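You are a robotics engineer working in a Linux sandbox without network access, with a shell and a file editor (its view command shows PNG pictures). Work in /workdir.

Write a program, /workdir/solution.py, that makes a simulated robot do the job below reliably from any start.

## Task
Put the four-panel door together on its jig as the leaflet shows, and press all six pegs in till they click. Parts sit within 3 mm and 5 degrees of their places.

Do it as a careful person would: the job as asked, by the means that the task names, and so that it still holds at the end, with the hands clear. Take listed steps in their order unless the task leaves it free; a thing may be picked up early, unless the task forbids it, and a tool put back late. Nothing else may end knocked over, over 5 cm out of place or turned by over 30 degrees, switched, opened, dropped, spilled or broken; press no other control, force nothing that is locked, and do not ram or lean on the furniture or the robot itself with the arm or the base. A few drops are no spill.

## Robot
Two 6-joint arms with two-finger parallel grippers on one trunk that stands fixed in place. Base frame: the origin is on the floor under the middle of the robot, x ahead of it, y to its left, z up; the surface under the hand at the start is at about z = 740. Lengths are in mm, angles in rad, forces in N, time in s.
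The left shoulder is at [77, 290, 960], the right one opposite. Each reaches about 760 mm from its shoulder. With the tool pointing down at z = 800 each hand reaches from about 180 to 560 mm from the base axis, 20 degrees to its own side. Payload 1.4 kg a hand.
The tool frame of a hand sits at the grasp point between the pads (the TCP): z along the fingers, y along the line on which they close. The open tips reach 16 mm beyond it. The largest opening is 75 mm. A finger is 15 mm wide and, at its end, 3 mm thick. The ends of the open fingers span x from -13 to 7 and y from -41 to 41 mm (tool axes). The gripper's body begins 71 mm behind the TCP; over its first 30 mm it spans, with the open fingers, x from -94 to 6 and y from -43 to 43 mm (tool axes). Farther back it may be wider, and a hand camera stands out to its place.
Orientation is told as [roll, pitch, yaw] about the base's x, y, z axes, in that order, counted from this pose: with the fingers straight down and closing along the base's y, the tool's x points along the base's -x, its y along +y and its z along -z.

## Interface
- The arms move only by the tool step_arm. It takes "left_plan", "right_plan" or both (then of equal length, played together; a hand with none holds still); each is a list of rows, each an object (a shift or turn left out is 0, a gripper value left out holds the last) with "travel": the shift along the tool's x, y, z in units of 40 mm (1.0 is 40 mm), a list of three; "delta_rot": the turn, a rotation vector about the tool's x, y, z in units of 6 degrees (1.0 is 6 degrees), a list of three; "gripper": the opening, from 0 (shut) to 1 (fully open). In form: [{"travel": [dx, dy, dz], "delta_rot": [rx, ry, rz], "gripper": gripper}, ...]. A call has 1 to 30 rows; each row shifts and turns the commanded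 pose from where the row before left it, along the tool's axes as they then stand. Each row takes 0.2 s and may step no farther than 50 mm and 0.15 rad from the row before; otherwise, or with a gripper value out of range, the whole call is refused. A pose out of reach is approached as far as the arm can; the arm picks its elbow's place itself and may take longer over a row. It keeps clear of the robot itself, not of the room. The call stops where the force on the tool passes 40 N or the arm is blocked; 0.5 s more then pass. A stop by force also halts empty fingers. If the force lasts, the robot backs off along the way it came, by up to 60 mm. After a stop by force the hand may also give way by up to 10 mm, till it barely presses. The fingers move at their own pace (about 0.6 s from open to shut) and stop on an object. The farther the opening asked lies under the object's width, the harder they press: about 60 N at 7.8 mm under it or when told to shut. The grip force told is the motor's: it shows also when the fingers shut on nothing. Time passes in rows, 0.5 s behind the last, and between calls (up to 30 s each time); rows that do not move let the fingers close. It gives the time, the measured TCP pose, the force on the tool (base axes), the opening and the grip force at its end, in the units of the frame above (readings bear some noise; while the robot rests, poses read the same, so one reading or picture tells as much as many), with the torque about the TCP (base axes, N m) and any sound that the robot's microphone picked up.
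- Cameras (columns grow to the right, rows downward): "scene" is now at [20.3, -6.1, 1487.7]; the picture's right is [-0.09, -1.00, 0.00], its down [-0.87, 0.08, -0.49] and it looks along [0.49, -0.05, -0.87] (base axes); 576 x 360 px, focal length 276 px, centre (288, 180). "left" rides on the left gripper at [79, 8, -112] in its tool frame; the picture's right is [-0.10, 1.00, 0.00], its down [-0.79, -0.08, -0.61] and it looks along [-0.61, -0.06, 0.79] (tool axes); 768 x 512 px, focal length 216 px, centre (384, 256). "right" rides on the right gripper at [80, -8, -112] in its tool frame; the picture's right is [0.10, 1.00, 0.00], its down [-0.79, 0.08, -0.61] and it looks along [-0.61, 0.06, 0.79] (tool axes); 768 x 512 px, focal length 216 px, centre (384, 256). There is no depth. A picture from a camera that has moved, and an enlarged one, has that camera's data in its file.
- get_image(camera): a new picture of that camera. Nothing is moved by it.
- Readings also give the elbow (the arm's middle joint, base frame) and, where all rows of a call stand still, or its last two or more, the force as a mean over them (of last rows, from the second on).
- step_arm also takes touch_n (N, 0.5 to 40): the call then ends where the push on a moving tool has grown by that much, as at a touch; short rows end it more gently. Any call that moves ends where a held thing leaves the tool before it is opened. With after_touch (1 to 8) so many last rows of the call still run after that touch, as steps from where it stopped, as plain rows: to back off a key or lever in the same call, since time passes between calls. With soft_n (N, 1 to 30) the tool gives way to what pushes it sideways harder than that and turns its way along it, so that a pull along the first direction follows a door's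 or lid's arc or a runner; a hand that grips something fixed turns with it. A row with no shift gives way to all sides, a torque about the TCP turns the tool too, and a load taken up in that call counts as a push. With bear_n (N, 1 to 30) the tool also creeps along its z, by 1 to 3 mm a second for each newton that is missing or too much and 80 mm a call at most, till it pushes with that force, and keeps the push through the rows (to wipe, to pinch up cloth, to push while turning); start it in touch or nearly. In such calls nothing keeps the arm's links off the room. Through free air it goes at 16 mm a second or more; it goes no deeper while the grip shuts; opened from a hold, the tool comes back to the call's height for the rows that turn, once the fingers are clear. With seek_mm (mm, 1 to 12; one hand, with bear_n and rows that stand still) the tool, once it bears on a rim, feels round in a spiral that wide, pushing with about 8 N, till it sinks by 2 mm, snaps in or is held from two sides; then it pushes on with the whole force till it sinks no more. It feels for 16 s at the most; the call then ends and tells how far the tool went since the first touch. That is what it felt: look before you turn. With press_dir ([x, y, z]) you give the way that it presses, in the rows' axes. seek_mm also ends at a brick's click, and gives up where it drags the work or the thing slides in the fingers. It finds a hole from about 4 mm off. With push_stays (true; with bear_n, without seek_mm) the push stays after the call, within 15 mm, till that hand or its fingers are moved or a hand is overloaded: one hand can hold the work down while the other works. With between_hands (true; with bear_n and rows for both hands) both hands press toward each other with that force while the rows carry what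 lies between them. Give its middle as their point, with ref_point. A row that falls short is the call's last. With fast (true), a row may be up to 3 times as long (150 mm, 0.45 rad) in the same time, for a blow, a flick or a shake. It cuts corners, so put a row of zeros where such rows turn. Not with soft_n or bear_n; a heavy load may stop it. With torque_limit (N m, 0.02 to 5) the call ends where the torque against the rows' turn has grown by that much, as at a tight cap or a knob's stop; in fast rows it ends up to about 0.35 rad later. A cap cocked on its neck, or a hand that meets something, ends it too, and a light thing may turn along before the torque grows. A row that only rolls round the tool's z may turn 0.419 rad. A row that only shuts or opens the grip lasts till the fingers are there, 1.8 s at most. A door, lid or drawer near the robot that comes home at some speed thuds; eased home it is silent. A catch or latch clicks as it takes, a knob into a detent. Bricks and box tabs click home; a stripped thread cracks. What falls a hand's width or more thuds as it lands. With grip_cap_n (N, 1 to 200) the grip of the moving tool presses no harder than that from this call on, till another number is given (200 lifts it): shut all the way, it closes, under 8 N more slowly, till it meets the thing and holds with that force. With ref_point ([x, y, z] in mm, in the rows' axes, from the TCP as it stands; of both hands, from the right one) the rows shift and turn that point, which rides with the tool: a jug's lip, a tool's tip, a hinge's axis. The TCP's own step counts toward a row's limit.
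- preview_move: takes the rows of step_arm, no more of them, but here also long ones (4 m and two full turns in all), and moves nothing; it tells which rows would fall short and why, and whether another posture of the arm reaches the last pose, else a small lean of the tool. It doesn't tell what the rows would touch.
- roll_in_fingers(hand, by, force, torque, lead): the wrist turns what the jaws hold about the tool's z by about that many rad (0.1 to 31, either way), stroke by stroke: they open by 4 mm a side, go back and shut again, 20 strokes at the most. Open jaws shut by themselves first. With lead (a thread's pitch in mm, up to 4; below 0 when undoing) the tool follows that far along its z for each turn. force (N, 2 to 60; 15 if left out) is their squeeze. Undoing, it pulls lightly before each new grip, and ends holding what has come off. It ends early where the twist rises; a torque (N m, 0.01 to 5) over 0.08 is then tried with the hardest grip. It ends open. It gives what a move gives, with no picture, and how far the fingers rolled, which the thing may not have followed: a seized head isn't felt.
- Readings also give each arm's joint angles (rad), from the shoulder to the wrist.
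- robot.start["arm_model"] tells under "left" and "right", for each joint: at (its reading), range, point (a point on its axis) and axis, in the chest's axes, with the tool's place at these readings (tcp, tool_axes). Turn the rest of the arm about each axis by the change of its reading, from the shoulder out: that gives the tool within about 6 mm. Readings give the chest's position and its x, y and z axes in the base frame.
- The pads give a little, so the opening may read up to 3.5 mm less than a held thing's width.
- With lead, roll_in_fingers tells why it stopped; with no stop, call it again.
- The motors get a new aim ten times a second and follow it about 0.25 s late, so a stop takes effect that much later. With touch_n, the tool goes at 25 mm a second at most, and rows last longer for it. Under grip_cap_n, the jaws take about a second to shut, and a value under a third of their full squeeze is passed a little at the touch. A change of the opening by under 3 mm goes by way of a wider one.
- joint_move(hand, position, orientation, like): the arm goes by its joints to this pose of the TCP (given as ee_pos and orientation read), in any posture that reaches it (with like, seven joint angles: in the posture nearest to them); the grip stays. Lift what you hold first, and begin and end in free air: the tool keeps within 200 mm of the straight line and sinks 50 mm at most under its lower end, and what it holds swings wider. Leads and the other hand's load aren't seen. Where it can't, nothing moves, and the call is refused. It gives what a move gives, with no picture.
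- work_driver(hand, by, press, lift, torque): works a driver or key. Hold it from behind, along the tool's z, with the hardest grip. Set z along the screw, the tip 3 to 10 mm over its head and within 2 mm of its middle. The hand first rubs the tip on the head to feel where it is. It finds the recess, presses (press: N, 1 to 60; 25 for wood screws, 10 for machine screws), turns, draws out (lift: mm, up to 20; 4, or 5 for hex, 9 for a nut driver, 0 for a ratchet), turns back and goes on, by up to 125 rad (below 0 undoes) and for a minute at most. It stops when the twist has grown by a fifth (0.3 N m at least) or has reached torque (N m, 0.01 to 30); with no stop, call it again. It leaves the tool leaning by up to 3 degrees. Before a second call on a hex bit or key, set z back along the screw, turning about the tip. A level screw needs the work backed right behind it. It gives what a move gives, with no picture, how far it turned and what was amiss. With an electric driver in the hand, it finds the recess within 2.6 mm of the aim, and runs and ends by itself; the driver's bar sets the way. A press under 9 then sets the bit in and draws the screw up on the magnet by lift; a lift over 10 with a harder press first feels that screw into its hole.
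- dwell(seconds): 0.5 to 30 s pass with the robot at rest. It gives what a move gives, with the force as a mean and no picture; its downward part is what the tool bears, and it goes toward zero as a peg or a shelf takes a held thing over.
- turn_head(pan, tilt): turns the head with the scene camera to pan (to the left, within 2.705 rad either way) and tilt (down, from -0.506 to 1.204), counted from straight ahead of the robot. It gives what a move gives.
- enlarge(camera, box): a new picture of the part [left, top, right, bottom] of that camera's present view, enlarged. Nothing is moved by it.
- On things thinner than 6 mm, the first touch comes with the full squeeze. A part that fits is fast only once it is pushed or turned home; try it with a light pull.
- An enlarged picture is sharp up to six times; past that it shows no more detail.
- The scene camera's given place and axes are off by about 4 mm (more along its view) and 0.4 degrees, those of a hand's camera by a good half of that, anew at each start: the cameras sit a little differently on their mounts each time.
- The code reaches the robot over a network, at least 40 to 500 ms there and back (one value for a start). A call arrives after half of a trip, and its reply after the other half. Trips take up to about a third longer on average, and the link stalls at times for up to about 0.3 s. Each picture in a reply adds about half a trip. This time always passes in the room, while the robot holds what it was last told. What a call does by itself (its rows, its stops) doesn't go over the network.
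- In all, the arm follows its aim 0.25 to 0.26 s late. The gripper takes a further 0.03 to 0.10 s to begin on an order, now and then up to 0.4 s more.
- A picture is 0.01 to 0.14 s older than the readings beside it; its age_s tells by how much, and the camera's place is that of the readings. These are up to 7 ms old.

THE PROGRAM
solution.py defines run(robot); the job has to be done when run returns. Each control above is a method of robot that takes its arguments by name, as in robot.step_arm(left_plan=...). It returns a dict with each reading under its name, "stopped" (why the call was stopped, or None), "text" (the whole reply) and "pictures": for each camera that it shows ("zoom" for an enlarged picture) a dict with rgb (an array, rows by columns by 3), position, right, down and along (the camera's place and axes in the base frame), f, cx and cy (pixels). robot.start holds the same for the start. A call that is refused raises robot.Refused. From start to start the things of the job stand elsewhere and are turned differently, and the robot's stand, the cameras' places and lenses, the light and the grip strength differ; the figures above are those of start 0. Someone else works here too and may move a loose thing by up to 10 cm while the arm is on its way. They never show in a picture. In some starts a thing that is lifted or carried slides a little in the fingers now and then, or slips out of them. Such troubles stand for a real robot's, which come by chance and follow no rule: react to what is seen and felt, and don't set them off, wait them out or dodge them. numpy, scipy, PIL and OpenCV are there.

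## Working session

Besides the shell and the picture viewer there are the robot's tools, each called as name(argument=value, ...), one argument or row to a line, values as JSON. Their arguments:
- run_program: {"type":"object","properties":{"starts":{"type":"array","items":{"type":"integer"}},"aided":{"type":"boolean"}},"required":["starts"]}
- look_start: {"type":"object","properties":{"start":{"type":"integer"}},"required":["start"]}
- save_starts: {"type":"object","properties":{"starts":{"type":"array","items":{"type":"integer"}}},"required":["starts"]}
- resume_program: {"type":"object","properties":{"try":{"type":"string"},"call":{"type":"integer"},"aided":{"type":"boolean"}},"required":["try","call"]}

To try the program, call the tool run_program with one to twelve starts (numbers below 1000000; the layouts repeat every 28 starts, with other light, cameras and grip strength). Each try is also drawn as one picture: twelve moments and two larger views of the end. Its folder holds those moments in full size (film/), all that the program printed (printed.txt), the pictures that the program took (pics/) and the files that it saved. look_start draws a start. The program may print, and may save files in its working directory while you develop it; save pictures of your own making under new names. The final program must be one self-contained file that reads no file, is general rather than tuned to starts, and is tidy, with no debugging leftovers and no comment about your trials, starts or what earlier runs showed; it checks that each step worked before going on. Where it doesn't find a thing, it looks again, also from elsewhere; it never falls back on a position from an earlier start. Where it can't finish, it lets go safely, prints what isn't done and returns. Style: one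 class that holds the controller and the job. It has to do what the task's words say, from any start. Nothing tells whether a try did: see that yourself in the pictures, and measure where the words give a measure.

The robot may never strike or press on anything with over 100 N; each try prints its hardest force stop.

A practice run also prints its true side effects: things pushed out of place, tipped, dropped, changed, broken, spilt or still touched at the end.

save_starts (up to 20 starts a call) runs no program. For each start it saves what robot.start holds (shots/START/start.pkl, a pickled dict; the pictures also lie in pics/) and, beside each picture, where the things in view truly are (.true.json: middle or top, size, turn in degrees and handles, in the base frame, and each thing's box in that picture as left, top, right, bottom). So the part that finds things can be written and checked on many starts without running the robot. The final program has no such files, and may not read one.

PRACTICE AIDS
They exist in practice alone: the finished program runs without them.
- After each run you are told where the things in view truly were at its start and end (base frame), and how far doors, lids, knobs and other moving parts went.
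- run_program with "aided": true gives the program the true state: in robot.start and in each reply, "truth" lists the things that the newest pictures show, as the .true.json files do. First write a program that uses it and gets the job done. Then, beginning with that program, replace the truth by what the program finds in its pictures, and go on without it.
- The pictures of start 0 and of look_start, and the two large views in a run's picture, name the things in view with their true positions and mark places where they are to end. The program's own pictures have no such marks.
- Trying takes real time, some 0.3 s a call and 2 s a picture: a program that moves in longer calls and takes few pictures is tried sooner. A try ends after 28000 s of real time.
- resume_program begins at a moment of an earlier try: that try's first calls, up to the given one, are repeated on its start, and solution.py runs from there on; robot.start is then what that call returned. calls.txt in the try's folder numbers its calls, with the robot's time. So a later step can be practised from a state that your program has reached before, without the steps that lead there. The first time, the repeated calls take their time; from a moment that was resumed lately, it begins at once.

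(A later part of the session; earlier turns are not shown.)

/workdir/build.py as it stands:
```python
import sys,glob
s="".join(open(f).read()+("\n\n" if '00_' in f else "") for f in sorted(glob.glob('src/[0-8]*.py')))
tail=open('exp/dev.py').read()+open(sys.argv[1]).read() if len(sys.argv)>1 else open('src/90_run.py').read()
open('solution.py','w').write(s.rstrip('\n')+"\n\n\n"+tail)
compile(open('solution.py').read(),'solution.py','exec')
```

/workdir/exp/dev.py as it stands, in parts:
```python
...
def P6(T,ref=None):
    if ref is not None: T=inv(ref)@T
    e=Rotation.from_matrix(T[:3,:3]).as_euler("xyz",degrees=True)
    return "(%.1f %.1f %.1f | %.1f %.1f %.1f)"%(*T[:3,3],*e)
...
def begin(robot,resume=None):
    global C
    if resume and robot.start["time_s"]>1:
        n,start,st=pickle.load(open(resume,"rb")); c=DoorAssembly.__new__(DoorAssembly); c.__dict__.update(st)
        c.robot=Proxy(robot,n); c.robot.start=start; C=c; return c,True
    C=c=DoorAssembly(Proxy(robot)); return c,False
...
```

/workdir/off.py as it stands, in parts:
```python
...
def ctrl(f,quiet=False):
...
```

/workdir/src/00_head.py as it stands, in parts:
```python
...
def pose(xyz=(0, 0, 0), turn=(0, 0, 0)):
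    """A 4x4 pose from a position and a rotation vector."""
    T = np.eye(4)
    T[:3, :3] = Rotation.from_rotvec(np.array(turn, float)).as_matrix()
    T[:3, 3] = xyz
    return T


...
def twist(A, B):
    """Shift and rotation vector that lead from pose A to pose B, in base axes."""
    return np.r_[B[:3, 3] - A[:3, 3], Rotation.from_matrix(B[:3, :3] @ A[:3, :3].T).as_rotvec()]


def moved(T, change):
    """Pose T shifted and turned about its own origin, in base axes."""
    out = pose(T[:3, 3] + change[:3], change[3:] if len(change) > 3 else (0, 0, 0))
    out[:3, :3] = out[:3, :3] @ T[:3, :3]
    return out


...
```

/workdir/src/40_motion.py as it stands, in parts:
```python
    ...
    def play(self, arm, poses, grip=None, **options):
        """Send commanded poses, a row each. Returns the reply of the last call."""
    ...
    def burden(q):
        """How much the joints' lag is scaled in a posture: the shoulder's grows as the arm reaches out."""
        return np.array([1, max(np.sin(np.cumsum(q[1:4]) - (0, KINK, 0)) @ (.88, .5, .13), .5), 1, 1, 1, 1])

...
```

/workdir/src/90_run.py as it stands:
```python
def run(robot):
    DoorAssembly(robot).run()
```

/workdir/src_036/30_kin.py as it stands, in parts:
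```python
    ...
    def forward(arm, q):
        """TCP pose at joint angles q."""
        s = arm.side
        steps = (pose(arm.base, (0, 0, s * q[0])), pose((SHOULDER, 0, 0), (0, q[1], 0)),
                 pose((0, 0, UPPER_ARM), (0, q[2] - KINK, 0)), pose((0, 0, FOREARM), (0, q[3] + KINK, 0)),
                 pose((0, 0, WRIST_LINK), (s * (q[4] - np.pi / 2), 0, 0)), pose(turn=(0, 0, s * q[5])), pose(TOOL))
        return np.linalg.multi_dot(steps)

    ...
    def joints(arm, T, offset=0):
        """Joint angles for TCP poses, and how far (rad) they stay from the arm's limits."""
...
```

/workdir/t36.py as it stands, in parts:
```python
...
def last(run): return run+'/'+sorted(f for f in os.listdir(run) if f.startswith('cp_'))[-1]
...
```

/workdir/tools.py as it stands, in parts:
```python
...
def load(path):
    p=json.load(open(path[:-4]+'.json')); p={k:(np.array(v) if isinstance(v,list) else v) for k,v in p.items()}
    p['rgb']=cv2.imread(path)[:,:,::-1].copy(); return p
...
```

```bash
cd /workdir && grep -n -E "between|play|entered|SETBACK|route" runs/038_start171/log.txt | cut -c1-200 | tail -50; head -3 runs/038_start171/joints.txt
```

```text
507:[887] entered mu(-99.8 60.9 9.8 | -0.0 2.9 0.6) ra(-57.2 1.1 8.0 | 0.0 0.0 -0.5) ra(-58.8 119.1 8.0 | 0.0 0.0 -5.8)
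515:[895] route ('panel', -88.7, 56) 2.6533333333333324 right [ 623.3 -255.2] [ 0.   0.  20.7] [-0.  -0.5 -0.9] False
521:[907] play [-132.5    1.8    8. ] [-133.6  121.9    8. ] 9.84944313891954
523:[910] between pa(-140.2 67.0 14.3 | 0.5 -0.3 0.1) ra(-56.6 0.8 8.0 | 0.0 0.0 -0.5) ra(-57.3 117.2 8.0 | 0.0 0.0 -3.8)
525:[912] entered pa(-139.9 68.0 15.9 | 0.5 5.2 1.6) ra(-56.6 1.0 8.0 | 0.0 0.0 -0.6) ra(-57.0 116.9 8.0 | 0.0 0.0 -3.5)
527:[915] play [-132.7    1.8    8. ] [-134.1  121.8    8. ] 9.815476278290689
529:[918] between pa(-139.9 68.0 14.1 | -0.1 -0.7 0.3) ra(-56.7 0.8 8.0 | 0.0 0.0 -0.6) ra(-57.4 117.1 8.0 | 0.0 0.0 -3.6)
531:[920] entered pa(-139.7 68.6 15.7 | 1.0 5.0 2.3) ra(-56.7 0.8 8.0 | 0.0 0.0 -0.6) ra(-57.0 116.8 8.0 | 0.0 0.0 -3.5)
533:[923] play [-132.7    2.     8. ] [-134.2  120.9    8. ] 8.784597299112562
535:[926] between pa(-139.8 66.3 14.6 | -0.1 -0.5 0.1) ra(-56.7 0.8 8.0 | 0.0 0.0 -0.6) ra(-57.2 116.7 8.0 | 0.0 0.0 -3.3)
537:[928] entered pa(-138.9 64.2 16.2 | 0.3 5.4 1.9) ra(-56.7 1.0 8.0 | 0.0 0.0 -0.6) ra(-56.9 115.8 8.0 | 0.0 0.0 -2.5)
539:[931] play [-132.6    1.7    8. ] [-133.   118.2    8. ] 6.2916111455964625
541:[934] between pa(-139.3 68.6 13.6 | 0.8 -0.8 0.0) ra(-56.6 0.9 8.0 | 0.0 0.0 -0.7) ra(-57.1 116.1 8.0 | 0.0 0.0 -2.7)
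543:[936] entered pa(-138.9 67.3 12.9 | -0.3 4.7 1.9) ra(-56.7 1.0 8.0 | 0.0 0.0 -0.7) ra(-56.8 116.2 8.0 | 0.0 0.0 -2.9)
544:[937] SETBACK the panel doesn't go in between the rails
554:[955] route ('panel', -88.7, -56) 2.333333333333333 right [ 291.  -191.6] [ 0.   0.  20.7] [ 0.   0.3 -1. ] False
560:[969] play [-132.8    1.4    8. ] [-133.  -115.3    8. ] 6.525573468499729
562:[972] between pa(-138.1 -51.4 14.6 | 0.4 -0.2 0.6) ra(-56.6 1.8 8.0 | 0.0 0.0 -1.0) ra(-56.5 -113.7 8.0 | 0.0 0.0 0.8)
564:[974] entered pa(-137.9 -54.3 13.0 | -0.6 5.6 1.4) ra(-56.7 0.7 8.0 | 0.0 0.0 0.0) ra(-56.6 -113.9 8.0 | 0.0 0.0 0.9)
566:[977] play [-133.1   -1.1    8. ] [-132.9 -115.5    8. ] 4.217430563640349
568:[980] between pa(-129.7 -50.6 10.1 | 0.5 -1.9 -0.4) ra(-57.5 6.0 8.0 | 0.0 0.0 -4.5) ra(-56.4 -113.4 8.0 | 0.0 0.0 0.9)
570:[982] entered pa(-105.5 -55.5 9.7 | 0.0 -0.5 0.3) ra(-57.1 2.2 8.0 | 0.0 0.0 -1.2) ra(-56.6 -114.3 8.0 | 0.0 0.0 1.7)
578:[990] route ('panel', -88.7, 56) 3.1870371435421614 right [ 609.8 -498.2] [ 0.   0.  20.4] [-0.  -0.6 -0.8] False
584:[1002] play [-132.8    2.2    8. ] [-132.7  118.3    8. ] 5.964311521844678
586:[1005] between pa(-140.2 65.9 14.1 | 0.3 0.1 0.1) ra(-56.9 1.0 8.0 | 0.0 0.0 -0.7) ra(-55.7 116.6 8.0 | 0.0 0.0 -3.0)
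589:[1007] entered pa(-138.8 64.4 14.6 | 2.5 5.7 3.3) ra(-57.0 1.0 8.0 | 0.0 0.0 -0.7) ra(-55.4 116.6 8.0 | 0.0 0.0 -3.1)
591:[1010] play [-132.6    1.9    8. ] [-132.4  121.9    8. ] 9.774030018781175
593:[1013] between pa(-140.3 69.4 14.1 | 0.5 -0.4 0.1) ra(-56.8 0.9 8.0 | 0.0 0.0 -0.8) ra(-57.4 117.7 8.0 | 0.0 0.0 -3.8)
595:[1015] entered pa(-139.5 68.4 15.6 | 1.7 5.9 2.4) ra(-57.0 1.0 8.0 | 0.0 0.0 -0.9) ra(-57.8 117.5 8.0 | 0.0 0.0 -3.7)
597:[1018] play [-132.7    1.4    8. ] [-133.6  121.7    8. ] 10.015390801991273
599:[1021] between pa(-140.2 67.3 14.3 | -0.2 -0.2 0.1) ra(-56.8 0.8 8.0 | 0.0 0.0 -0.8) ra(-57.7 117.3 8.0 | 0.0 0.0 -3.5)
601:[1023] entered pa(-139.6 66.4 16.4 | 0.3 5.6 1.8) ra(-57.0 0.8 8.0 | 0.0 0.0 -0.8) ra(-57.2 116.8 8.0 | 0.0 0.0 -3.0)
603:[1026] play [-132.6    1.9    8. ] [-133.6  120.     8. ] 7.8650989852367985
605:[1029] between pa(-140.2 69.2 13.6 | 0.8 -0.2 0.0) ra(-56.8 0.9 8.0 | 0.0 0.0 -0.9) ra(-57.8 117.4 8.0 | 0.0 0.0 -3.6)
608:[1031] entered pa(-138.1 64.5 13.4 | 2.4 5.5 3.7) ra(-57.0 1.0 8.0 | 0.0 0.0 -0.9) ra(-56.9 117.3 8.0 | 0.0 0.0 -3.5)
609:[1032] SETBACK the panel doesn't go in between the rails
618:[1050] route ('panel', -88.7, 56) 2.437954152718055 right [ 310.8 -191.6] [ 0.   0.  20.8] [ 0.   0.4 -0.9] False
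624:[1064] play [-132.9    1.9    8. ] [-134.   121.6    8. ] 9.456489735379279
626:[1067] between pa(-139.5 66.0 14.5 | 0.4 0.2 0.2) ra(-56.7 0.8 8.0 | 0.0 0.0 -0.9) ra(-57.1 117.2 8.0 | 0.0 0.0 -3.5)
628:[1069] entered pa(-138.2 63.8 16.4 | 1.7 6.0 2.6) ra(-56.8 1.1 8.0 | 0.0 0.0 -1.0) ra(-56.8 116.8 8.0 | 0.0 0.0 -3.2)
630:[1072] play [-132.9    2.3    8. ] [-133.2  121.1    8. ] 8.664118459035294
632:[1075] between pa(-139.0 67.9 14.7 | 0.5 0.2 0.2) ra(-56.7 1.1 8.0 | 0.0 0.0 -1.0) ra(-57.0 116.7 8.0 | 0.0 0.0 -3.1)
634:[1077] entered pa(-137.6 62.9 14.0 | 0.1 5.4 3.0) ra(-56.7 1.3 8.0 | 0.0 0.0 -1.1) ra(-56.5 115.0 8.0 | 0.0 0.0 -1.9)
636:[1080] play [-132.7    2.6    8. ] [-133.3  117.7    8. ] 4.872374012831514
638:[1083] between pa(-137.7 62.7 14.1 | -0.3 0.4 0.8) ra(-56.6 1.3 8.0 | 0.0 0.0 -1.1) ra(-56.4 114.4 8.0 | 0.0 0.0 -1.3)
640:[1085] entered pa(-137.4 60.2 14.0 | -1.0 5.3 1.8) ra(-56.7 1.1 8.0 | 0.0 0.0 -0.9) ra(-56.3 113.0 8.0 | 0.0 0.0 -0.2)
642:[1088] play [-132.7    2.6    8. ] [-132.8  113.4    8. ] 0.6173717940903174
644:[1091] between pa(-138.3 66.1 13.7 | 0.4 0.0 0.3) ra(-56.6 1.2 8.0 | 0.0 0.0 -1.2) ra(-56.1 114.5 8.0 | 0.0 0.0 -1.6)
646:[1093] entered pa(-137.0 62.6 14.9 | 0.0 5.2 2.3) ra(-56.7 1.4 8.0 | 0.0 0.0 -1.1) ra(-56.0 113.6 8.0 | 0.0 0.0 -0.8)
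647:[1094] SETBACK the panel doesn't go in between the rails
1 -1 0 -0.004 -0.34863 2.11188 1.38334 1.5628 -0.007 0.00232 -0.33019 2.09878 1.37001 1.5728 0.00232 1.8 -0.5 1.2 0.04 -0.01 0.0 0.002 -0.332 2.098 1.37 1.573 0.002
3 -1 0 -0.12122 -0.21159 2.0122 1.33199 1.56199 -0.12422 -0.1119 -0.20682 2.01496 1.34196 1.57575 -0.10889 -1.2 -1.0 0.5 0.0 -0.01 0.03 -0.112 -0.208 2.016 1.342 1.574 -0.11
5 -1 0 -0.27202 -0.32608 2.09724 1.37663 1.56199 -0.27622 -0.27274 -0.30949 2.08735 1.36566 1.57133 -0.27074 0.4 -0.3 0.6 -0.02 -0.01 0.03 -0.272 -0.311 2.087 1.367 1.571 -0.271
```

```bash
cd /workdir && head -c 1500 runs/038_start171/calls.txt; echo; sed -n 905,912p runs/038_start171/calls.txt | cut -c1-400; ls runs/038_start171 | grep -v -E "^v[0-9]|^m[0-9]" | head -40
```

```text
1 3.0 s step_arm
2 3.0 s enlarge
3 4.5 s step_arm
4 4.5 s enlarge
5 6.2 s step_arm
6 6.2 s enlarge
7 7.7 s step_arm
8 7.7 s enlarge
9 9.4 s step_arm
10 9.4 s enlarge
11 11.7 s step_arm
12 14.6 s step_arm
13 14.6 s enlarge
14 16.1 s step_arm
15 16.1 s enlarge
16 19.7 s step_arm
17 20.8 s turn_head
18 20.9 s get_image
19 21.0 s enlarge
20 21.1 s enlarge
21 21.1 s enlarge
22 21.2 s enlarge
23 21.3 s enlarge
24 21.4 s enlarge
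25 47.3 s step_arm
26 47.4 s get_image
27 51.6 s step_arm
28 51.7 s get_image
29 57.0 s step_arm
30 62.3 s step_arm
31 62.4 s get_image
32 67.2 s step_arm
33 67.2 s get_image
34 73.0 s step_arm
35 77.1 s step_arm
36 77.1 s get_image
37 78.8 s step_arm
38 78.8 s get_image
39 79.1 s enlarge
40 81.8 s step_arm
41 81.9 s get_image
42 83.4 s step_arm
43 83.5 s get_image
44 84.8 s step_arm
45 85.5 s step_arm
46 86.3 s step_arm
47 87.0 s step_arm
48 88.4 s step_arm
49 88.5 s get_image
50 92.4 s step_arm
51 92.5 s get_image
52 93.9 s step_arm
53 94.0 s get_image
54 97.2 s step_arm
55 102.7 s step_arm
56 102.7 s get_image
57 104.1 s step_arm
58 105.0 s step_arm
59 106.4 s step_arm
60 106.5 s get_image
61 110.7 s step_arm
62 110.7 s get_image
63 112.2 s step_arm
64 112.3 s get_image
65 112.5 s enlarge
66 114.8 s step_arm
67 114.8 s get_image
68 116.3 s step_arm
69 116.4 s get_image
70 117.7 s step_arm
71 119.3 s step_arm
72 119.3 s get_image
73 125.1 s step_arm
74 125.2 s get_image
75 126.5 s step_arm
76 126.6 s get_image
77 129.8 s step_arm
78 135.6 s step_arm
79 135
905 2022.7 s get_image
906 2024.7 s step_arm
907 2024.7 s get_image
908 2026.3 s step_arm
909 2031.0 s step_arm
910 2031.0 s get_image
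911 2034.1 s step_arm
912 2034.1 s get_image
calls.txt
cp_01.pkl
cp_02.pkl
cp_03.pkl
cp_04.pkl
cp_05.pkl
cp_06.pkl
cp_07.pkl
cp_08.pkl
cp_09.pkl
film
film.png
joints.txt
log.txt
pics
printed.txt
solution.py
```

```bash
cd /workdir && cat > t41.py <<'E'
import sys,glob,pickle
from off import *
from plot import *
c=ctrl(glob.glob('runs/038_start169/cp_02.pkl')[0],True)
rows=[]
for d in sorted(glob.glob('runs/038_start*')):
    J=np.loadtxt(d+'/joints.txt'); last={}
    for r in J:
        arm=c.arms['left' if r[1]<0 else 'right']; cmd,q=r[3:9],r[9:15]
        T=c.forward(arm,q)
        if r[1] in last and not r[2]:
            dq=q-last[r[1]]
            rows.append(np.r_[int(d.split('start')[-1]),r[1],T[2,3],(cmd-q)*1e3,dq*1e3,c.burden(q)[1],q])
        last[r[1]]=q
R=np.array(rows); np.save('lagdata.npy',R)
F=R[R[:,2]>795]
for j in range(6):
    print('j',j+1,np.histogram(F[:,3+j]/(F[:,15] if j==1 else 1),np.arange(-40,41,4))[0])
for s in np.unique(R[:,0]):
    G=F[F[:,0]==s]
    print(int(s),[ (round(np.percentile(G[:,3+j]/(G[:,15] if j==1 else 1),15)),round(np.percentile(G[:,3+j]/(G[:,15] if j==1 else 1),85))) for j in range(6)])
E
python3 t41.py; cat plot.py
```

```text
j 1 [  0   0   0   0   2   7  41 120 325 365 439 293 118  77  32   3   1   0   0   0]
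j 2 [ 39  35  56  56  97 128 122  82  69  75 104 122 182 193 176  95  63  41  17  14]
j 3 [ 36  20  47  63  76 122 132 148 160 170 194 174 144 103  56  41  20  20  16  12]
j 4 [  3  10  23  34  50  59 133 162 177 164 162 134 167 149 120  82  78  51  22  16]
j 5 [  0   3   6  10  32  54 107 222 283 230 190 256 261 131  33   5   0   0   0   0]
j 6 [  1   0   2   2   3  30  69 140 277 346 321 307 196  64  42  23   0   0   0   0]
168 [(-4, 16), (-41, 7), (-16, 20), (-14, 25), (-12, 7), (-5, 20)]
169 [(-2, 12), (-31, 16), (-14, 26), (-13, 16), (-8, 10), (-4, 8)]
171 [(-8, 4), (-21, 16), (-13, 15), (-24, 14), (-18, 9), (-9, 7)]
172 [(-5, 2), (-20, 18), (-21, 10), (-17, 19), (-9, 10), (-4, 8)]
173 [(-12, -1), (-17, 19), (-16, 13), (-13, 13), (-14, 8), (-16, 0)]
174 [(-5, 5), (-11, 26), (-29, 2), (-7, 19), (-8, 14), (-6, 6)]
175 [(-10, 2), (-19, 16), (-26, 5), (-6, 25), (-8, 10), (-10, 6)]
177 [(-8, 1), (-19, 19), (-13, 12), (-15, 10), (-13, 6), (-8, 6)]
178 [(-5, 9), (-18, 19), (-13, 13), (-13, 16), (-8, 9), (-6, 7)]
180 [(-3, 6), (-19, 18), (-20, 8), (-10, 17), (-8, 10), (-3, 10)]
184 [(-1, 7), (-26, 13), (-24, 0), (-2, 27), (-6, 15), (-8, 6)]
186 [(-6, 4), (-14, 34), (-44, 2), (-3, 30), (-8, 11), (-8, 8)]
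import numpy as np, cv2
def scatter(sets,xr,yr,title='',size=(300,260),line=False):
    im=np.full((size[1],size[0],3),255,np.uint8)
    f=lambda x,y:(int((x-xr[0])/(xr[1]-xr[0])*size[0]),int((yr[1]-y)/(yr[1]-yr[0])*size[1]))
    for r,ax in((xr,0),(yr,1)):
        st=10**np.floor(np.log10((r[1]-r[0])/2.5))
        for v in np.arange(np.ceil(r[0]/st),r[1]/st)*st:
            p,q=(f(v,yr[0]),f(v,yr[1])) if ax==0 else (f(xr[0],v),f(xr[1],v))
            cv2.line(im,p,q,(120,)*3 if abs(v)<1e-9 else (225,)*3,1)
    cols=[(255,0,0),(0,0,255),(0,160,0),(0,160,200),(160,0,160),(0,0,0)]
    for k,(x,y) in enumerate(sets):
        P=[f(a,b) for a,b in zip(x,y)]
        for p in P: cv2.circle(im,p,2,cols[k%6],-1)
        if line: cv2.polylines(im,[np.array(P,np.int32)],False,cols[k%6])
    cv2.putText(im,title,(4,12),0,.45,(0,0,0),1); cv2.rectangle(im,(0,0),(size[0]-1,size[1]-1),(0,0,0))
    return im
```

```bash
cd /workdir && cat > t42.py <<'E'
import sys,glob,pickle
import numpy as np
np.set_printoptions(precision=3,suppress=True,linewidth=220)
for d in sorted(glob.glob('runs/038_start*')):
    n,start,st=pickle.load(open(d+'/cp_01.pkl','rb'))
    print(d[-3:],*[np.r_[start[h+'_ee_pos'],start[h+'_orientation']] for h in ('left','right')])
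E
python3 - <<'E'
import sys; sys.path.insert(0,'/workdir')
from off import *
exec(open('/workdir/t42.py').read())
E
```

```text
168 [324.6    91.6   959.1     0.     -0.019  -0.002] [ 343.5   -197.1    959.1      0.018   -0.016    0.   ]
169 [ 262.3     77.5   1007.5     -0.014    0.      -0.002] [ 319.6   -234.6    958.      -0.007   -0.007   -0.003]
171 [357.2   174.4   959.7     0.009  -0.014  -0.002] [ 256.8   -471.9    985.      -0.012    0.005   -0.007]
172 [315.2   112.9   959.8    -0.024  -0.012  -0.003] [ 321.8   -226.8   1018.3      0.009    0.       0.   ]
173 [314.7   121.1   958.9     0.003  -0.015  -0.002] [ 249.    -480.7    957.2     -0.002    0.008   -0.005]
174 [266.2    54.2   959.2    -0.016   0.003  -0.007] [ 369.7   -221.1    958.8      0.016   -0.009    0.002]
175 [316.7   105.    959.9    -0.016  -0.005  -0.005] [ 246.2   -484.4   1018.2     -0.016    0.004   -0.003]
177 [ 293.3    164.    1013.1      0.003   -0.01    -0.007] [ 263.    -463.1   1008.4     -0.009    0.012   -0.002]
178 [309.8   123.2   959.3    -0.019  -0.005  -0.007] [ 352.6   -181.5    958.7      0.017   -0.016   -0.002]
180 [267.3    53.4   959.2    -0.017  -0.002  -0.005] [ 235.4   -491.4    980.5     -0.014    0.009   -0.003]
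184 [311.9   124.3   960.7    -0.024  -0.021  -0.002] [ 356.1   -170.9    959.3      0.015   -0.009    0.004]
186 [272.6    39.5   959.4    -0.004  -0.016  -0.004] [ 356.4   -281.6    959.       0.012   -0.01     0.   ]
```

```bash
cd /workdir && cat > t43.py <<'E'
import sys,glob,pickle
from off import *
from scipy.optimize import least_squares
np.set_printoptions(precision=1,suppress=True,linewidth=220)
for d in sorted(glob.glob('runs/038_start*')):
    c=ctrl(d+'/cp_01.pkl',True); start=c.robot.start
    J=np.loadtxt(d+'/joints.txt')
    for name,arm in c.arms.items():
        r=J[(J[:,1]==arm.side)]
        if r[:,2].any(): r=r[:np.argmax(r[:,2]>0)]
        C=np.array([c.forward(arm,x[3:9]) for x in r]); q=r[:,9:15]; Z=np.array([c.forward(arm,x)[2,3] for x in q])
        k=Z>790; C,q=C[k],q[k]
        p0=np.array(start[name+'_ee_pos']); o0=np.array(start[name+'_orientation'])
        def res(x):
            A=pose(p0+x[:3],x[3:]*1e-3)@pose(-p0)
            return ((c.joints(arm,A@C)[0]-q)*1e3)
        f=least_squares(lambda x:(res(x)/(4,14,10,10,8,6)).ravel(),np.zeros(6),loss='soft_l1')
        rms=lambda x:np.sqrt((res(x)**2).mean(0))
        print(d[-3:],name[0],len(q),'read0',o0*1e3,'fit',f.x,'rms0',rms(np.zeros(6)),'H1',rms(np.r_[0,0,0,-o0*1e3]),'fit',rms(f.x))
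E
python3 t43.py
```

```text
168 l 32 read0 [  0. -19.  -2.] fit [-0.8  2.2 -2.5  7.   2.2 -0.5] rms0 [ 5.1 15.2 20.2 16.   9.7  8.3] H1 [ 6.1 19.  25.3 25.7 11.5 10.7] fit [ 4.4 15.5 15.5 14.7  9.7  7.3]
168 r 149 read0 [ 18. -16.   0.] fit [  3.4  -5.1  -6.4 -14.2   7.   -2.6] rms0 [13.2 25.  20.  17.9  9.8 15.1] H1 [13.7 22.4 24.9 32.8 11.4 10.7] fit [ 5.3 17.9 11.9 13.7  8.4  6.3]
169 l 29 read0 [-14.   0.  -2.] fit [-1.8 -0.2  1.3 -0.2 -1.6 -0.9] rms0 [ 4.8 19.  13.7 12.4  9.2  7.5] H1 [ 5.7 18.1 17.1 16.5 15.6  8.9] fit [ 4.5 14.6 11.5 12.2  9.1  7. ]
169 r 213 read0 [-7. -7. -3.] fit [ 1.4 -1.9 -1.6 -1.5  3.7 -6.9] rms0 [ 9.2 23.1 20.3 14.4  9.2  6.9] H1 [10.  22.5 20.5 15.2 11.4  8.1] fit [ 5.6 22.8 20.2 14.2  8.9  6.5]
171 l 26 read0 [  9. -14.  -2.] fit [-0.1  0.4 -1.   5.9  2.5  1.8] rms0 [ 4.  14.5 10.6 10.  10.5  7.9] H1 [ 5.5 17.1 13.8 15.  14.9  9.1] fit [ 3.9 14.3 10.9 10.3  9.5  7. ]
171 r 213 read0 [-12.   5.  -7.] fit [ 0.2  1.   0.8 -1.7  6.   0. ] rms0 [ 6.1 17.5 17.2 19.8 12.1  8.1] H1 [ 7.5 24.3 22.2 20.4 19.2 10.9] fit [ 5.5 17.6 17.4 17.9 11.   7.8]
172 l 40 read0 [-24. -12.  -3.] fit [-1.2  0.1 -1.3  4.3  4.1 -2.3] rms0 [ 4.6 15.  11.1  9.7  7.8  5.4] H1 [ 6.9 18.3 22.6 29.1 19.9  9.1] fit [ 4.  15.4  9.6  9.6  7.5  5.5]
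172 r 54 read0 [9. 0. 0.] fit [-0.4 -1.2 -4.   0.6  4.7  4.3] rms0 [ 2.7 18.2 21.4 19.8  8.7  6.7] H1 [ 2.7 19.  20.8 20.8 13.4  6.3] fit [ 3.7 18.7 12.  13.   7.1  6.8]
173 l 44 read0 [  3. -15.  -2.] fit [-1.5 -0.1 -3.   5.3  7.4  1.9] rms0 [ 4.1 15.6 15.6 13.3 10.3  7.7] H1 [ 4.3 18.3 19.8 20.2 13.7  6.8] fit [ 3.6 17.4 12.3 11.8  9.1  6.7]
173 r 120 read0 [-2.  8. -5.] fit [-1.3  3.2  0.3  0.7  2.6  1. ] rms0 [ 8.9 18.  13.1 15.3 10.3 10.8] H1 [ 7.  20.  19.7 18.  11.4 12.9] fit [ 4.9 18.3 11.8 15.4  9.5  6.8]
174 l 46 read0 [-16.   3.  -7.] fit [-0.6  0.2 -1.5  3.2  2.8 -0.3] rms0 [ 4.2 17.5 16.3 12.6 10.1  6.8] H1 [ 5.6 20.2 20.  18.5 17.   8. ] fit [ 4.  17.7 10.4 10.4  9.9  6.8]
174 r 97 read0 [16. -9.  2.] fit [-2.  -1.2  0.7  5.5  0.5  2.1] rms0 [ 3.8 25.9 21.3 18.8 10.   5. ] H1 [ 5.2 33.6 27.8 26.9 18.1  6.9] fit [ 4.8 19.3 11.8 16.   8.   6. ]
175 l 49 read0 [-16.  -5.  -5.] fit [-0.2  1.4 -2.3  2.9  3.4 -4.1] rms0 [ 4.5 16.3 16.8 14.   8.5  8.9] H1 [ 4.  20.1 23.4 24.2 16.   9.2] fit [ 4.6 17.3 11.4 11.2  8.   8.5]
175 r 121 read0 [-16.   4.  -3.] fit [-0.6  1.5 -2.7  2.7  0.9  2. ] rms0 [ 7.3 18.2 20.2 19.4  8.8  7.4] H1 [ 6.3 22.  21.  23.3 14.4  7.2] fit [ 5.4 18.6 17.6 16.6  8.8  6.4]
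177 l 43 read0 [  3. -10.  -7.] fit [ 0.4 -0.6 -0.2  4.1  2.7  2.2] rms0 [ 3.7 16.1 12.1 12.   8.3  7.6] H1 [ 4.7 16.6 12.2 12.  10.1  8.6] fit [ 2.7 17.  12.1 11.7  7.4  6.6]
177 r 137 read0 [-9. 12. -2.] fit [-0.4  0.9  2.9 -4.6 -0.2  2.3] rms0 [ 5.1 19.5 11.7 18.  10.9  5.7] H1 [ 5.  19.3 11.8 19.1 14.3  7.3] fit [ 4.2 18.5 11.9 17.6  9.6  5.6]
178 l 59 read0 [-19.  -5.  -7.] fit [-0.1 -0.5  0.7 -4.1 -1.8 -3.1] rms0 [ 5.  15.8 10.2 12.8  9.7  7.3] H1 [ 6.1 19.9 14.1 20.7 22.1 10.2] fit [ 5.  15.7 10.3 12.5  8.5  7.4]
178 r 129 read0 [ 17. -16.  -2.] fit [ 0.8 -1.3  1.5  1.  -3.  -5.4] rms0 [ 7.2 20.8 13.9 20.5  6.9  5.1] H1 [ 9.3 25.5 18.  29.4 10.8  7.9] fit [ 5.6 19.9 13.8 20.8  6.9  5.2]
180 l 48 read0 [-17.  -2.  -5.] fit [-1.3  0.9 -1.   3.7  1.3 -2.4] rms0 [ 3.8 18.1 15.8 12.5  6.7  5.5] H1 [ 5.  20.6 20.6 21.3 14.6  6.9] fit [ 3.9 17.  11.5 12.2  6.9  5.3]
180 r 112 read0 [-14.   9.  -3.] fit [ 1.1 -2.1 -0.1 -1.9  2.6  3.4] rms0 [ 4.1 20.  13.4 15.5  8.3  7.8] H1 [ 7.2 21.8 12.9 16.6 11.3 10.8] fit [ 3.8 19.4 10.7 14.6  7.9  6.4]
184 l 56 read0 [-24. -21.  -2.] fit [ 0.1  0.5  0.   3.  -7.7  1.7] rms0 [ 4.5 15.5 11.6 13.8 10.2  5.9] H1 [11.4 19.6 28.7 41.1 23.2 13.3] fit [ 4.2 13.8 10.2 12.4  8.7  5.7]
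184 r 137 read0 [15. -9.  4.] fit [-0.3 -1.4 -4.1  2.   8.8 -2.8] rms0 [ 5.2 19.6 16.  23.7 10.2  6.7] H1 [ 4.7 22.  22.5 33.6 16.6  7.5] fit [ 4.3 19.3 12.8 20.5  7.8  6.4]
186 l 20 read0 [ -4. -16.  -4.] fit [-0.1 -0.7 -1.7  6.1  0.5  1.1] rms0 [ 5.  14.6  9.9 11.6  8.8  6.8] H1 [ 4.7 17.7 15.5 18.5  8.8  6.4] fit [ 3.2 15.4 10.1 11.8  8.3  4.4]
186 r 150 read0 [ 12. -10.   0.] fit [-2.6 -0.9 -1.9  2.5 -0.2  2.3] rms0 [ 4.6 26.6 28.6 22.8  8.4  7. ] H1 [ 4.8 32.5 32.5 30.5 13.6  7.5] fit [ 6.2 22.  17.4 15.4  7.8  8.1]
```

```bash
cd /workdir && cat > t44.py <<'E'
import sys,glob,pickle
from off import *
np.set_printoptions(precision=1,suppress=True,linewidth=220)
for s in (168,171,173,186,184):
    d=f'runs/038_start{s}'
    c=ctrl(d+'/cp_01.pkl',True); start=c.robot.start
    J=np.loadtxt(d+'/joints.txt')
    arm=c.arms['right']
    r=J[(J[:,1]==arm.side)]
    print('==',s,'stops',r[r[:,2]>0,0])
    for x in r:
        C,T=c.forward(arm,x[3:9]),c.forward(arm,x[9:15])
        if T[1,3]<-470 and T[0,3]<330 and T[2,3]>820: print(int(x[0]),T[:3,3],(x[3:9]-x[9:15])*1e3,twist(T,C)*(1,1,1,1e3,1e3,1e3))
E
python3 t44.py
```

```text
== 168 stops []
10 [ 190.4 -520.6 1000.8] [-6.9  7.  -5.5  7.4 -7.7 -9.1] [-0.7 -0.3 -0.5 11.7 -0.6  2.2]
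28 [ 193.2 -529.2  999.6] [-10.9  -8.1 -15.8  15.5 -14.7 -13.4] [ -0.9  -0.1   5.5   1.6 -16.    3.6]
94 [ 191.7 -530.9  999.4] [ -4.5  -7.1   1.   17.8 -10.9  -6.9] [-2.4  4.1  1.3 15.5 -1.4  3.2]
238 [ 193.4 -529.8  996.6] [-10.7 -17.7   4.2  27.5  -2.6  -2.9] [-7.1  5.3  3.5 12.6  6.6 -7.7]
254 [ 189.4 -528.5  996.8] [ -4.4 -12.2  -1.5  29.8 -20.  -10.7] [-2.7  6.8  3.  24.4 -5.7  7.5]
270 [ 189.5 -524.9  997.6] [ -8.4 -13.7   7.7  19.6  -1.5 -17.6] [-5.9  3.9  1.7 11.2  7.8  9.3]
286 [ 188.4 -526.   997.2] [ -9.5 -11.4  -2.   26.5 -23.1  -0. ] [ -2.9   6.2   2.8  24.3 -10.6  -8.1]
302 [ 186.9 -524.1  999.2] [ -9.3  -3.9   0.8  19.  -20.2 -16.3] [-2.3  4.1  0.3 24.1 -5.9  8.1]
318 [ 190.3 -526.8  996.2] [-11.9 -18.6   4.8  27.  -20.8  -5. ] [-4.8  7.   2.9 22.8 -8.5 -5.6]
334 [ 187.7 -528.9  999.8] [ -7.7 -19.6  17.2  17.7  -4.9   2.5] [-6.4  6.8  0.5 15.3  5.  -9.9]
350 [ 189.4 -524.1  996. ] [-21.3 -18.8   9.4  23.3 -25.6 -28.7] [ -6.4   5.3   1.7  25.2 -11.    8.8]
375 [ 189.2 -528.7 1005.9] [-14.2 -17.   15.3  13.8 -23.7 -19.3] [ -4.4   5.7  -0.4  22.5 -10.5   7.3]
412 [ 299.9 -519.2  849.5] [  1.2 -40.7  12.2  -3.1 -15.   13.5] [  2.    2.3   9.7  -8.9 -28.2   0.5]
428 [ 296.2 -510.6  843.9] [ -0.2 -29.1  24.5 -27.9 -34.3   4.6] [  3.3   4.4   6.4  -6.7 -42.5  14.5]
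444 [ 296.7 -509.8  847. ] [  1.2 -10.4  18.  -25.8 -33.1   1.4] [  3.4   4.5   2.6   2.  -33.5  17.7]
476 [ 194.1 -526.2 1003.7] [ -8.8 -12.9  13.   12.8 -23.8 -14.2] [ -2.7   5.8  -0.7  23.6 -10.3   7.4]
539 [ 193.  -525.   998.6] [-13.6 -23.   12.6  17.7 -25.   -1.7] [ -4.6   7.    1.8  20.9 -15.3 -10.3]
643 [ 194.1 -530.7 1002.4] [ -7.3 -29.4  15.8  23.   -0.6  -6.7] [-7.9  7.   3.4  7.6  5.7 -0.5]
656 [ 196.1 -533.2 1007.8] [-13.5 -19.5   3.3  25.1  -1.7 -13.4] [-7.6  4.   4.   7.4  5.2  0.1]
669 [ 195.7 -535.8 1007.4] [-14.2 -24.1   6.1  29.1  -4.3 -16. ] [-8.5  5.5  4.4 10.6  4.6  2.2]
682 [ 192.  -535.5 1005.5] [ -8.7 -25.7  12.2  24.1  -5.1 -13.1] [-7.1  6.6  3.3 10.8  3.1  4.9]
695 [ 191.1 -532.9 1002.8] [ -9.1 -21.6   6.7  26.6  -3.  -11.4] [-7.   5.8  3.7 10.6  5.3  2.5]
708 [ 190.8 -534.5  999.7] [ -1.1 -28.1   5.9  34.6   3.3  -7.5] [-7.1  8.   5.8  7.7 10.4  6.2]
721 [ 190.5 -531.2  999.1] [ -9.  -24.7   0.5  29.7  -2.9 -12.8] [-6.7  5.3  6.   5.6  1.7  3.9]
734 [ 191.2 -533.6 1001.4] [ -6.8 -27.8  11.6  28.6  -2.5 -12.4] [-7.6  7.4  4.1 10.9  6.1  5.7]
747 [ 192.4 -531.8 1000.5] [-15.  -28.1  11.6  28.4  -4.1 -16.1] [-9.2  6.3  4.1 11.2  4.7  1.3]
758 [ 188.  -532.   998.6] [ -4.7 -25.8   3.7  28.2  -2.9  -5.3] [-5.8  6.5  5.5  6.4  1.5  0.8]
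== 171 stops []
16 [ 188.4 -519.7 1000.4] [-2.2 11.2 -9.8  7.7 -8.8 -7.2] [ 1.1 -0.3 -0.5 12.7 -1.3  4.9]
34 [ 196.1 -518.8  998.7] [ -3.4  -8.9 -12.3  16.3  -9.8  -6.6] [ -0.5   1.5   5.    2.6 -10.9   2.7]
197 [ 196.4 -515.5  997.2] [ -4.  -13.7   0.3  20.6  11.5   7.2] [ -5.8   2.7   4.4  -2.2  13.7 -10.5]
222 [ 304.4 -493.1  828.1] [ -7.5  -6.4   9.9 -23.9  -2.9   7.4] [  0.2  -2.9   1.2  -9.4 -13.9 -11.6]
238 [ 308.2 -496.6  830.9] [ -6.5  -8.1   8.5  -6.4 -20.3   2.6] [  0.2   1.7   2.    8.4 -17.8   0.7]
254 [ 308.2 -494.3  831.4] [-10.8  -4.    8.3 -14.4 -22.4  -5.6] [  0.4  -0.5   1.6   0.7 -22.7   3.1]
270 [ 308.1 -496.7  833.3] [ -5.2  -3.6   7.3 -15.8 -19.1  -1.6] [  1.5   0.1   1.6  -0.1 -21.1   4.3]
286 [ 307.2 -494.6  832.4] [ -7.1   0.5   8.  -20.8 -20.8  -3. ] [  1.5  -0.5   0.8  -0.3 -22.7   4.1]
302 [ 308.1 -497.7  832. ] [ -2.   -5.   11.6 -14.  -19.4   0.9] [  1.    2.6   0.8   5.6 -18.2   5.9]
318 [ 306.2 -491.1  830.7] [ -9.8  10.8  -5.1  -4.1 -23.5  -6.3] [  1.4  -1.    0.1  10.  -16.3   5. ]
334 [ 307.7 -495.2  831.3] [ -6.2   0.9   8.4 -13.2 -21.8   1.6] [  0.6   1.5   0.1  10.  -17.8   2.1]
350 [ 308.2 -493.7  832.6] [ -3.    1.9   4.7 -20.2 -13.   -2.4] [  2.1  -1.1   0.6  -5.2 -17.9   4.3]
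366 [ 308.4 -494.2  831.6] [ -4.    0.7   2.1 -13.7 -14.3  -2.8] [  1.9  -1.    1.3  -2.7 -17.2   4.2]
382 [ 309.3 -497.5  835.7] [ -5.   11.7   6.5 -23.8 -23.9   0.8] [  2.1   0.8  -1.7   9.4 -20.2   5. ]
398 [ 309.9 -497.3  831.8] [ -4.7  -0.1   8.2 -10.6 -21.8   0.9] [  0.7   2.2   0.2  10.7 -16.9   4.2]
414 [ 308.  -495.5  831.5] [ -2.1   1.2   2.5  -5.7 -16.9  -2.2] [  1.3   1.3   0.6   6.3 -13.4   6.9]
430 [ 309.4 -495.6  834.4] [ -4.9   6.4   0.6 -13.1 -17.6  -5.5] [  1.9  -0.7   0.1   1.1 -16.7   6.8]
446 [ 309.3 -495.1  833.1] [ -5.9   3.5   1.7 -10.1 -17.5  -6.9] [  1.3  -0.5   0.5   1.  -16.2   6.7]
462 [ 308.6 -491.4  831. ] [ -9.4  -1.8   4.4 -13.4 -18.2  -7.7] [  0.9  -1.6   1.6  -3.6 -20.5   3.9]
491 [ 194.4 -509.7  994.1] [-1.5 -3.7 -8.7 25.3 -3.   4.1] [-2.6  3.5  3.7 11.7  6.2 -5.9]
507 [ 197.2 -508.6  994.4] [-11.2 -15.5   6.9  20.3  19.2 -16. ] [-9.2  1.   3.6 -2.7 21.   6.4]
523 [ 192.4 -508.8  993.2] [-7.8 -5.7 -5.2 26.3 12.7 -9.7] [-6.6  1.2  4.   4.2 18.9  2.9]
539 [ 193.7 -510.1  995. ] [ -6.1 -11.2   7.4  20.2  16.4 -10.2] [-7.7  2.2  2.5  2.7 22.4  5.5]
555 [ 192.  -511.5  993.8] [ -0.2 -11.6   1.2  23.8  15.4  -5.1] [-6.   2.9  4.   0.8 20.1  6.2]
571 [ 195.3 -512.   993.8] [ -4.4 -21.3   8.   23.1  -2.2  -5.9] [-5.8  5.6  4.2  9.3  4.2  1.3]
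587 [ 194.4 -513.4  996.2] [ -1.3 -19.4   9.6  20.9  -2.4  -0.7] [-5.   6.1  3.3 10.   5.2 -0.7]
603 [ 196.3 -511.7  996.6] [ -8.8 -21.   11.7  20.   -1.4 -13.9] [-6.9  4.6  3.1  9.8  5.1  5. ]
619 [ 192.8 -509.7  994.9] [ -4.9 -11.3   1.8  22.8  15.3  -8.1] [-6.9  2.1  3.7  0.8 19.8  4.4]
635 [ 195.6 -510.2  995.5] [-12.6 -12.4   4.5  24.1  12.7 -13.9] [-8.9  1.8  3.4  4.9 19.4  2.3]
651 [ 193.1 -511.6  994.1] [ -3.2 -17.7   5.6  21.2  13.3  -7.9] [-6.8  3.1  4.3 -1.  15.6  5.8]
667 [ 193.2 -508.5  993. ] [ -9.  -14.4   0.7  21.7  13.  -12.8] [-7.2  1.3  4.5 -1.5 14.2  4.9]
683 [ 188.5 -508.6  992.2] [  4.2  -1.5 -15.   27.3  12.3  11.7] [-2.7  2.1  5.2 -0.2 17.  -6.5]
699 [ 196.1 -510.8  995.7] [ -7.6   2.9 -23.8  33.4  12.1 -12.7] [-4.7 -1.   6.2  2.2 16.8  5.8]
715 [ 193.5 -509.8  995.5] [ -3.4   1.2 -15.9  21.4  12.7  -6.8] [-3.2 -1.   4.4 -2.7 13.6  4.2]
741 [ 303.3 -490.5  828.4] [-3.6  4.5 -8.1 -9.7 -4.4  6.8] [  2.7  -3.7   1.7  -3.4 -10.7  -6.7]
757 [ 306.8 -493.1  832.2] [ -7.1  16.  -14.9  -8.8 -24.8  -5.9] [  4.6  -3.5   1.5   3.9 -22.8   8. ]
773 [ 307.6 -493.1  831.4] [ -5.7  13.  -15.5  -5.2 -21.6 -11.3] [  4.5  -3.6   2.1  -1.8 -21.1  11.9]
789 [ 308.2 -494.   833.6] [ -8.4  18.1 -10.8 -18.7 -25.5 -17. ] [  4.6  -4.4   0.6  -6.5 -26.6  15.1]
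805 [ 306.8 -493.7  831.4] [ -9.9  16.  -14.2  -9.3 -27.9 -17.6] [  4.3  -4.2   1.6  -2.6 -25.9  15.1]
821 [ 305.2 -493.1  831.1] [ -4.4  14.  -10.8 -19.  -21.1 -10.3] [  5.3  -4.1   1.5  -7.8 -25.6  12.2]
837 [ 305.5 -493.   832. ] [ -4.6  19.7  -9.7 -22.  -24.1 -12.4] [  5.3  -3.5   0.   -4.5 -25.8  14.7]
860 [ 192.7 -512.7  996.5] [  3.2   3.4 -17.4  26.2  13.9  -2.7] [-2.5  0.5  4.4  0.7 18.4  6.7]
947 [ 194.5 -508.4 1000.7] [-15.4  11.1 -29.2  14.6   8.8  -7. ] [-2.1 -5.9  4.5 -8.1  4.2 -7.9]
1042 [ 193.8 -506.2 1004.3] [-20.6  20.5 -37.   10.1  13.8 -14.1] [ -1.9  -9.9   4.1 -13.4   6.1  -6.1]
== 173 stops []
10 [ 188.3 -520.6 1000.2] [ -6.9   8.2 -11.6  10.3  -4.2 -12.7] [-0.7 -1.4  0.8  8.1  1.   5.8]
28 [ 199.5 -511.3  997.1] [ -8.8  -7.6 -18.1  11.1  -9.7  -6.5] [  0.1  -1.3   5.8  -5.1 -17.   -2.5]
161 [ 194.5 -507.5  996.8] [ -8.3  -3.8   0.6   3.8  10.1 -11.8] [-3.8 -1.8  1.2 -6.1  7.7  3.7]
255 [ 300.8 -489.8  833.7] [-10.6 -13.2   0.4 -20.1 -31.9  -9.5] [  4.6  -3.7   7.4 -15.6 -43.1  11. ]
271 [ 302.  -492.5  838.6] [ -4.5   5.  -12.2 -11.4 -29.9 -10.2] [  6.   -3.    4.9  -6.4 -32.7  17.1]
287 [ 302.8 -489.5  835.8] [ -3.9  -2.9 -12.  -17.4 -25.3  -7. ] [  7.   -5.    7.2 -17.3 -37.9  13.1]
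345 [ 191.8 -507.5  995.1] [ -8.7  14.6 -15.8   8.4  -5.3 -10.1] [ 0.2 -2.7  0.3  8.8  0.3  1.3]
396 [ 196.2 -507.1  995.5] [-10.5  14.6 -13.1   8.4 -13.7 -18.4] [ 0.5 -1.9 -0.6 16.  -4.8  7.7]
582 [ 195.6 -509.9  996.9] [ -4.6  12.9 -20.9  16.3 -13.1 -13.2] [ 1.6 -0.8  1.8 14.4 -5.3  8.4]
== 186 stops []
16 [ 188.3 -520.8 1000.5] [ -5.3  11.9 -12.4  10.7 -13.4  -7.9] [ 1.  -0.2 -0.2 16.3 -4.4  2.5]
34 [ 191.3 -525.4  999.7] [ -7.4  -9.9 -12.6  10.9  -9.7  -5.8] [ -0.5  -0.    5.2  -3.4 -14.7  -1.3]
99 [ 188.9 -524.3  998. ] [ -5.8 -12.6   4.   10.8 -10.5 -10.5] [-2.3  3.   1.9  7.7 -6.9  5. ]
220 [ 188.  -522.9  997.2] [-8.6 -9.  -4.5 18.  -8.2  7.5] [ -3.    3.    3.2   8.7  -3.9 -15.9]
236 [ 186.2 -523.3  997.8] [  0.  -10.   -1.3  14.9  14.1  11.9] [ -4.1   2.1   3.4  -5.4  13.4 -12. ]
658 [ 188.8 -525.   990.3] [ 15.2  -6.4 -44.9  39.5   4.9  17.2] [  3.    1.9  12.9 -11.8  -3.4  -2.1]
== 184 stops []
10 [ 187.3 -523.5  997.9] [ -0.4  10.4 -17.2  20.7  -1.7  -4.1] [-0.3  0.5  1.9 12.1  7.2  3.7]
28 [ 188.2 -515.7  999.7] [ -4.7  -7.6 -12.8   9.2  -9.   -7. ] [  0.4  -0.2   4.6  -3.3 -14.    2.5]
200 [ 184.4 -510.8  991.2] [-11.1 -16.4 -15.8  26.6  -3.9  -9.6] [-3.9  1.2  7.7 -1.8 -6.4 -1.5]
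233 [ 184.8 -511.7  995.2] [ -7.9 -19.3  -5.1  23.5   1.2 -12.5] [-5.1  2.5  6.  -1.4  0.5  4.6]
269 [ 180.1 -508.1  991.1] [-12.9 -11.6 -20.2  32.5 -18.6  -5.9] [ -2.5   2.9   7.3  12.2 -14.1  -7.1]
285 [ 180.9 -515.8  999. ] [  4.1 -22.9   4.4  18.2   1.   15.5] [ -3.2   6.    4.5  -0.8   0.4 -11.5]
301 [ 185.1 -513.1  996.3] [ -9.4 -26.3  -4.6  28.  -18.6 -14.1] [ -3.7   5.4   6.9   9.2 -16.3   4.8]
411 [ 181.4 -513.5  998.7] [  5.9 -12.2 -12.2  23.6 -14.1  -4.3] [  1.    4.7   5.5   8.1 -11.5  10.4]
427 [ 183.5 -514.   998.1] [  3.8 -17.6 -10.3  24.3 -16.9  -7.7] [  0.4   5.2   6.3   7.6 -15.4  11.7]
681 [ 183.6 -511.2  994.5] [ -4.2 -13.9 -17.6  30.5 -16.  -11.4] [ -1.2   3.7   7.3   9.2 -13.    7.2]
```

```bash
cd /workdir
cat > exp/e40.py <<'E'
RESUME=None
def run(robot):
    c,res=begin(robot,RESUME); arm=c.arms['right']
    r=c.play(arm,[moved(arm.command,(10,5,-10,.05,.02,.1))]); print(r['text']); print({k:v for k,v in r.items() if k not in('text','pictures')})
    for rows in ([{"travel":[0,0,0]}],[{"travel":[-20,0,0]}],[{"travel":[0,0,-15]}]):
        try:
            r=robot.preview_move(right_plan=rows); print('PREVIEW',r['text']); print({k:v for k,v in r.items() if k not in('text','pictures')})
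        except Exception as e: print(e)
    print('believed',P6(arm.command))
E
python3 build.py exp/e40.py && echo built
```

```text
built
```

run_program(
  starts=[0],
)

```text
start 0: the program ran to its end; ended at 1 s after 4 calls; force stops 0; side effects: none; picture: runs/039_start0/film.png
truly, at the start (base frame, mm): end rail middle [548.0, 275.0, 749.0], turned -92.0 degrees; lock rail middle [536.0, 481.0, 749.0], turned 36.0 degrees; end rail middle [492.0, 341.0, 749.0], turned -97.0 degrees; short muntin middle [692.0, -32.0, 749.0], turned 122.0 degrees; raised panel middle [233.0, -219.0, 749.0], turned 17.0 degrees; raised panel middle [598.0, -354.0, 749.0], turned -12.0 degrees; short muntin middle [457.0, -273.0, 749.0], turned -28.0 degrees; raised panel middle [303.0, -329.0, 749.0], turned 56.0 degrees; raised panel middle [614.0, -509.0, 749.0], turned 23.0 degrees; loose door stile middle [511.0, 199.0, 749.0], turned 180.0 degrees; walnut peg middle [406.0, -194.0, 761.0], turned -90.0 degrees; walnut peg middle [442.0, -194.0, 761.0], turned -90.0 degrees; walnut peg middle [478.0, -194.0, 761.0], turned -90.0 degrees; walnut peg middle [514.0, -194.0, 761.0], turned -90.0 degrees; door jig middle [497.0, 0.0, 756.0], turned -90.0 degrees
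truly, at the end (base frame, mm): end rail middle [548.0, 275.0, 749.0], turned -92.0 degrees; lock rail middle [536.0, 481.0, 749.0], turned 36.0 degrees; end rail middle [492.0, 341.0, 749.0], turned -97.0 degrees; short muntin middle [692.0, -32.0, 749.0], turned 122.0 degrees; raised panel middle [233.0, -219.0, 749.0], turned 17.0 degrees; raised panel middle [598.0, -354.0, 749.0], turned -12.0 degrees; short muntin middle [457.0, -273.0, 749.0], turned -28.0 degrees; raised panel middle [303.0, -329.0, 749.0], turned 56.0 degrees; raised panel middle [614.0, -509.0, 749.0], turned 23.0 degrees; loose door stile middle [511.0, 199.0, 749.0], turned 180.0 degrees; walnut peg middle [406.0, -194.0, 761.0], turned -90.0 degrees; walnut peg middle [442.0, -194.0, 761.0], turned -90.0 degrees; walnut peg middle [478.0, -194.0, 761.0], turned -90.0 degrees; walnut peg middle [514.0, -194.0, 761.0], turned -90.0 degrees; door jig middle [497.0, 0.0, 756.0], turned -90.0 degrees

left_orientation: [0.002, -0.019, 0.0]
left_wrist_force: [-0.7, -1.1, -0.1]
left_moment: [-0.03, -0.01, -0.03]
left_gripper_width: 75.0
left_grip_force: 0.1
left_joint angles: [0.515, 0.23, 0.0, 1.648, 1.246, 1.583, 0.515]
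left_elbow: [132.3, 259.2, 1214.0]
right_ee_pos: [258.5, -469.2, 948.4]
right_orientation: [0.049, 0.039, 0.089]
right_wrist_force: [-1.5, 0.8, -1.0]
right_moment: [0.0, -0.04, -0.01]
right_gripper_width: 74.9
right_grip_force: 0.1
right_joint angles: [-0.607, 0.145, 0.0, 1.805, 1.253, 1.557, -0.695]
right_elbow: [106.7, -333.5, 1221.9]
right joints allow a turn about the tool's z of: [2.967, -1.396]
chest position: [0.2, 0.0, 959.9]
chest axes: [[1.0, 0.0, 0.0], [0.0, 1.0, 0.0], [0.0, 0.0, 1.0]]
head pan, tilt: [-0.093, 1.059]
{'stopped': None, 'time_s': 1.0, 'left_ee_pos': [309.2, 136.2, 958.7], 'left_orientation': [0.002, -0.019, 0.0], 'left_wrist_force': [-0.7, -1.1, -0.1], 'left_moment': [-0.03, -0.01, -0.03], 'left_gripper_width': 75.0, 'left_grip_force': 0.1, 'left_joint angles': [0.515, 0.23, 0.0, 1.648, 1.246, 1.583, 0.515], 'left_elbow': [132.3, 259.2, 1214.0], 'right_ee_pos': [258.5, -469.2, 948.4], 'right_orientation': [0.049, 0.039, 0.089], 'right_wrist_force': [-1.5, 0.8, -1.0], 'right_moment': [0.0, -0.04, -0.01], 'right_gripper_width': 74.9, 'right_grip_force': 0.1, 'right_joint angles': [-0.607, 0.145, 0.0, 1.805, 1.253, 1.557, -0.695], 'right_elbow': [106.7, -333.5, 1221.9], "right joints allow a turn about the tool's z of": [2.967, -1.396], 'chest position': [0.2, 0.0, 959.9], 'chest axes': [[1.0, 0.0, 0.0], [0.0, 1.0, 0.0], [0.0, 0.0, 1.0]], 'head pan, tilt': [-0.093, 1.059]}
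PREVIEW every row is in reach
{'stopped': None, 'every row is in reach': ''}
PREVIEW right hand would fall short: row 1 (row 1: joint 4 at its end (1 is at the shoulder); short by 620.0 mm and 0.0 rad; no clear posture reaches the last pose from here)
{'stopped': None, 'right hand would fall short': 'row 1 (row 1: joint 4 at its end (1 is at the shoulder); short by 620.0 mm and 0.0 rad; no clear posture reaches the last pose from here)'}
PREVIEW right hand would fall short: row 1 (row 1: joint 4 at its end (1 is at the shoulder); short by 531.0 mm and 0.0 rad; no clear posture reaches the last pose from here)
{'stopped': None, 'right hand would fall short': 'row 1 (row 1: joint 4 at its end (1 is at the shoulder); short by 531.0 mm and 0.0 rad; no clear posture reaches the last pose from here)'}
believed (261.6 -468.7 948.2 | 176.6 -1.9 -174.3)
```

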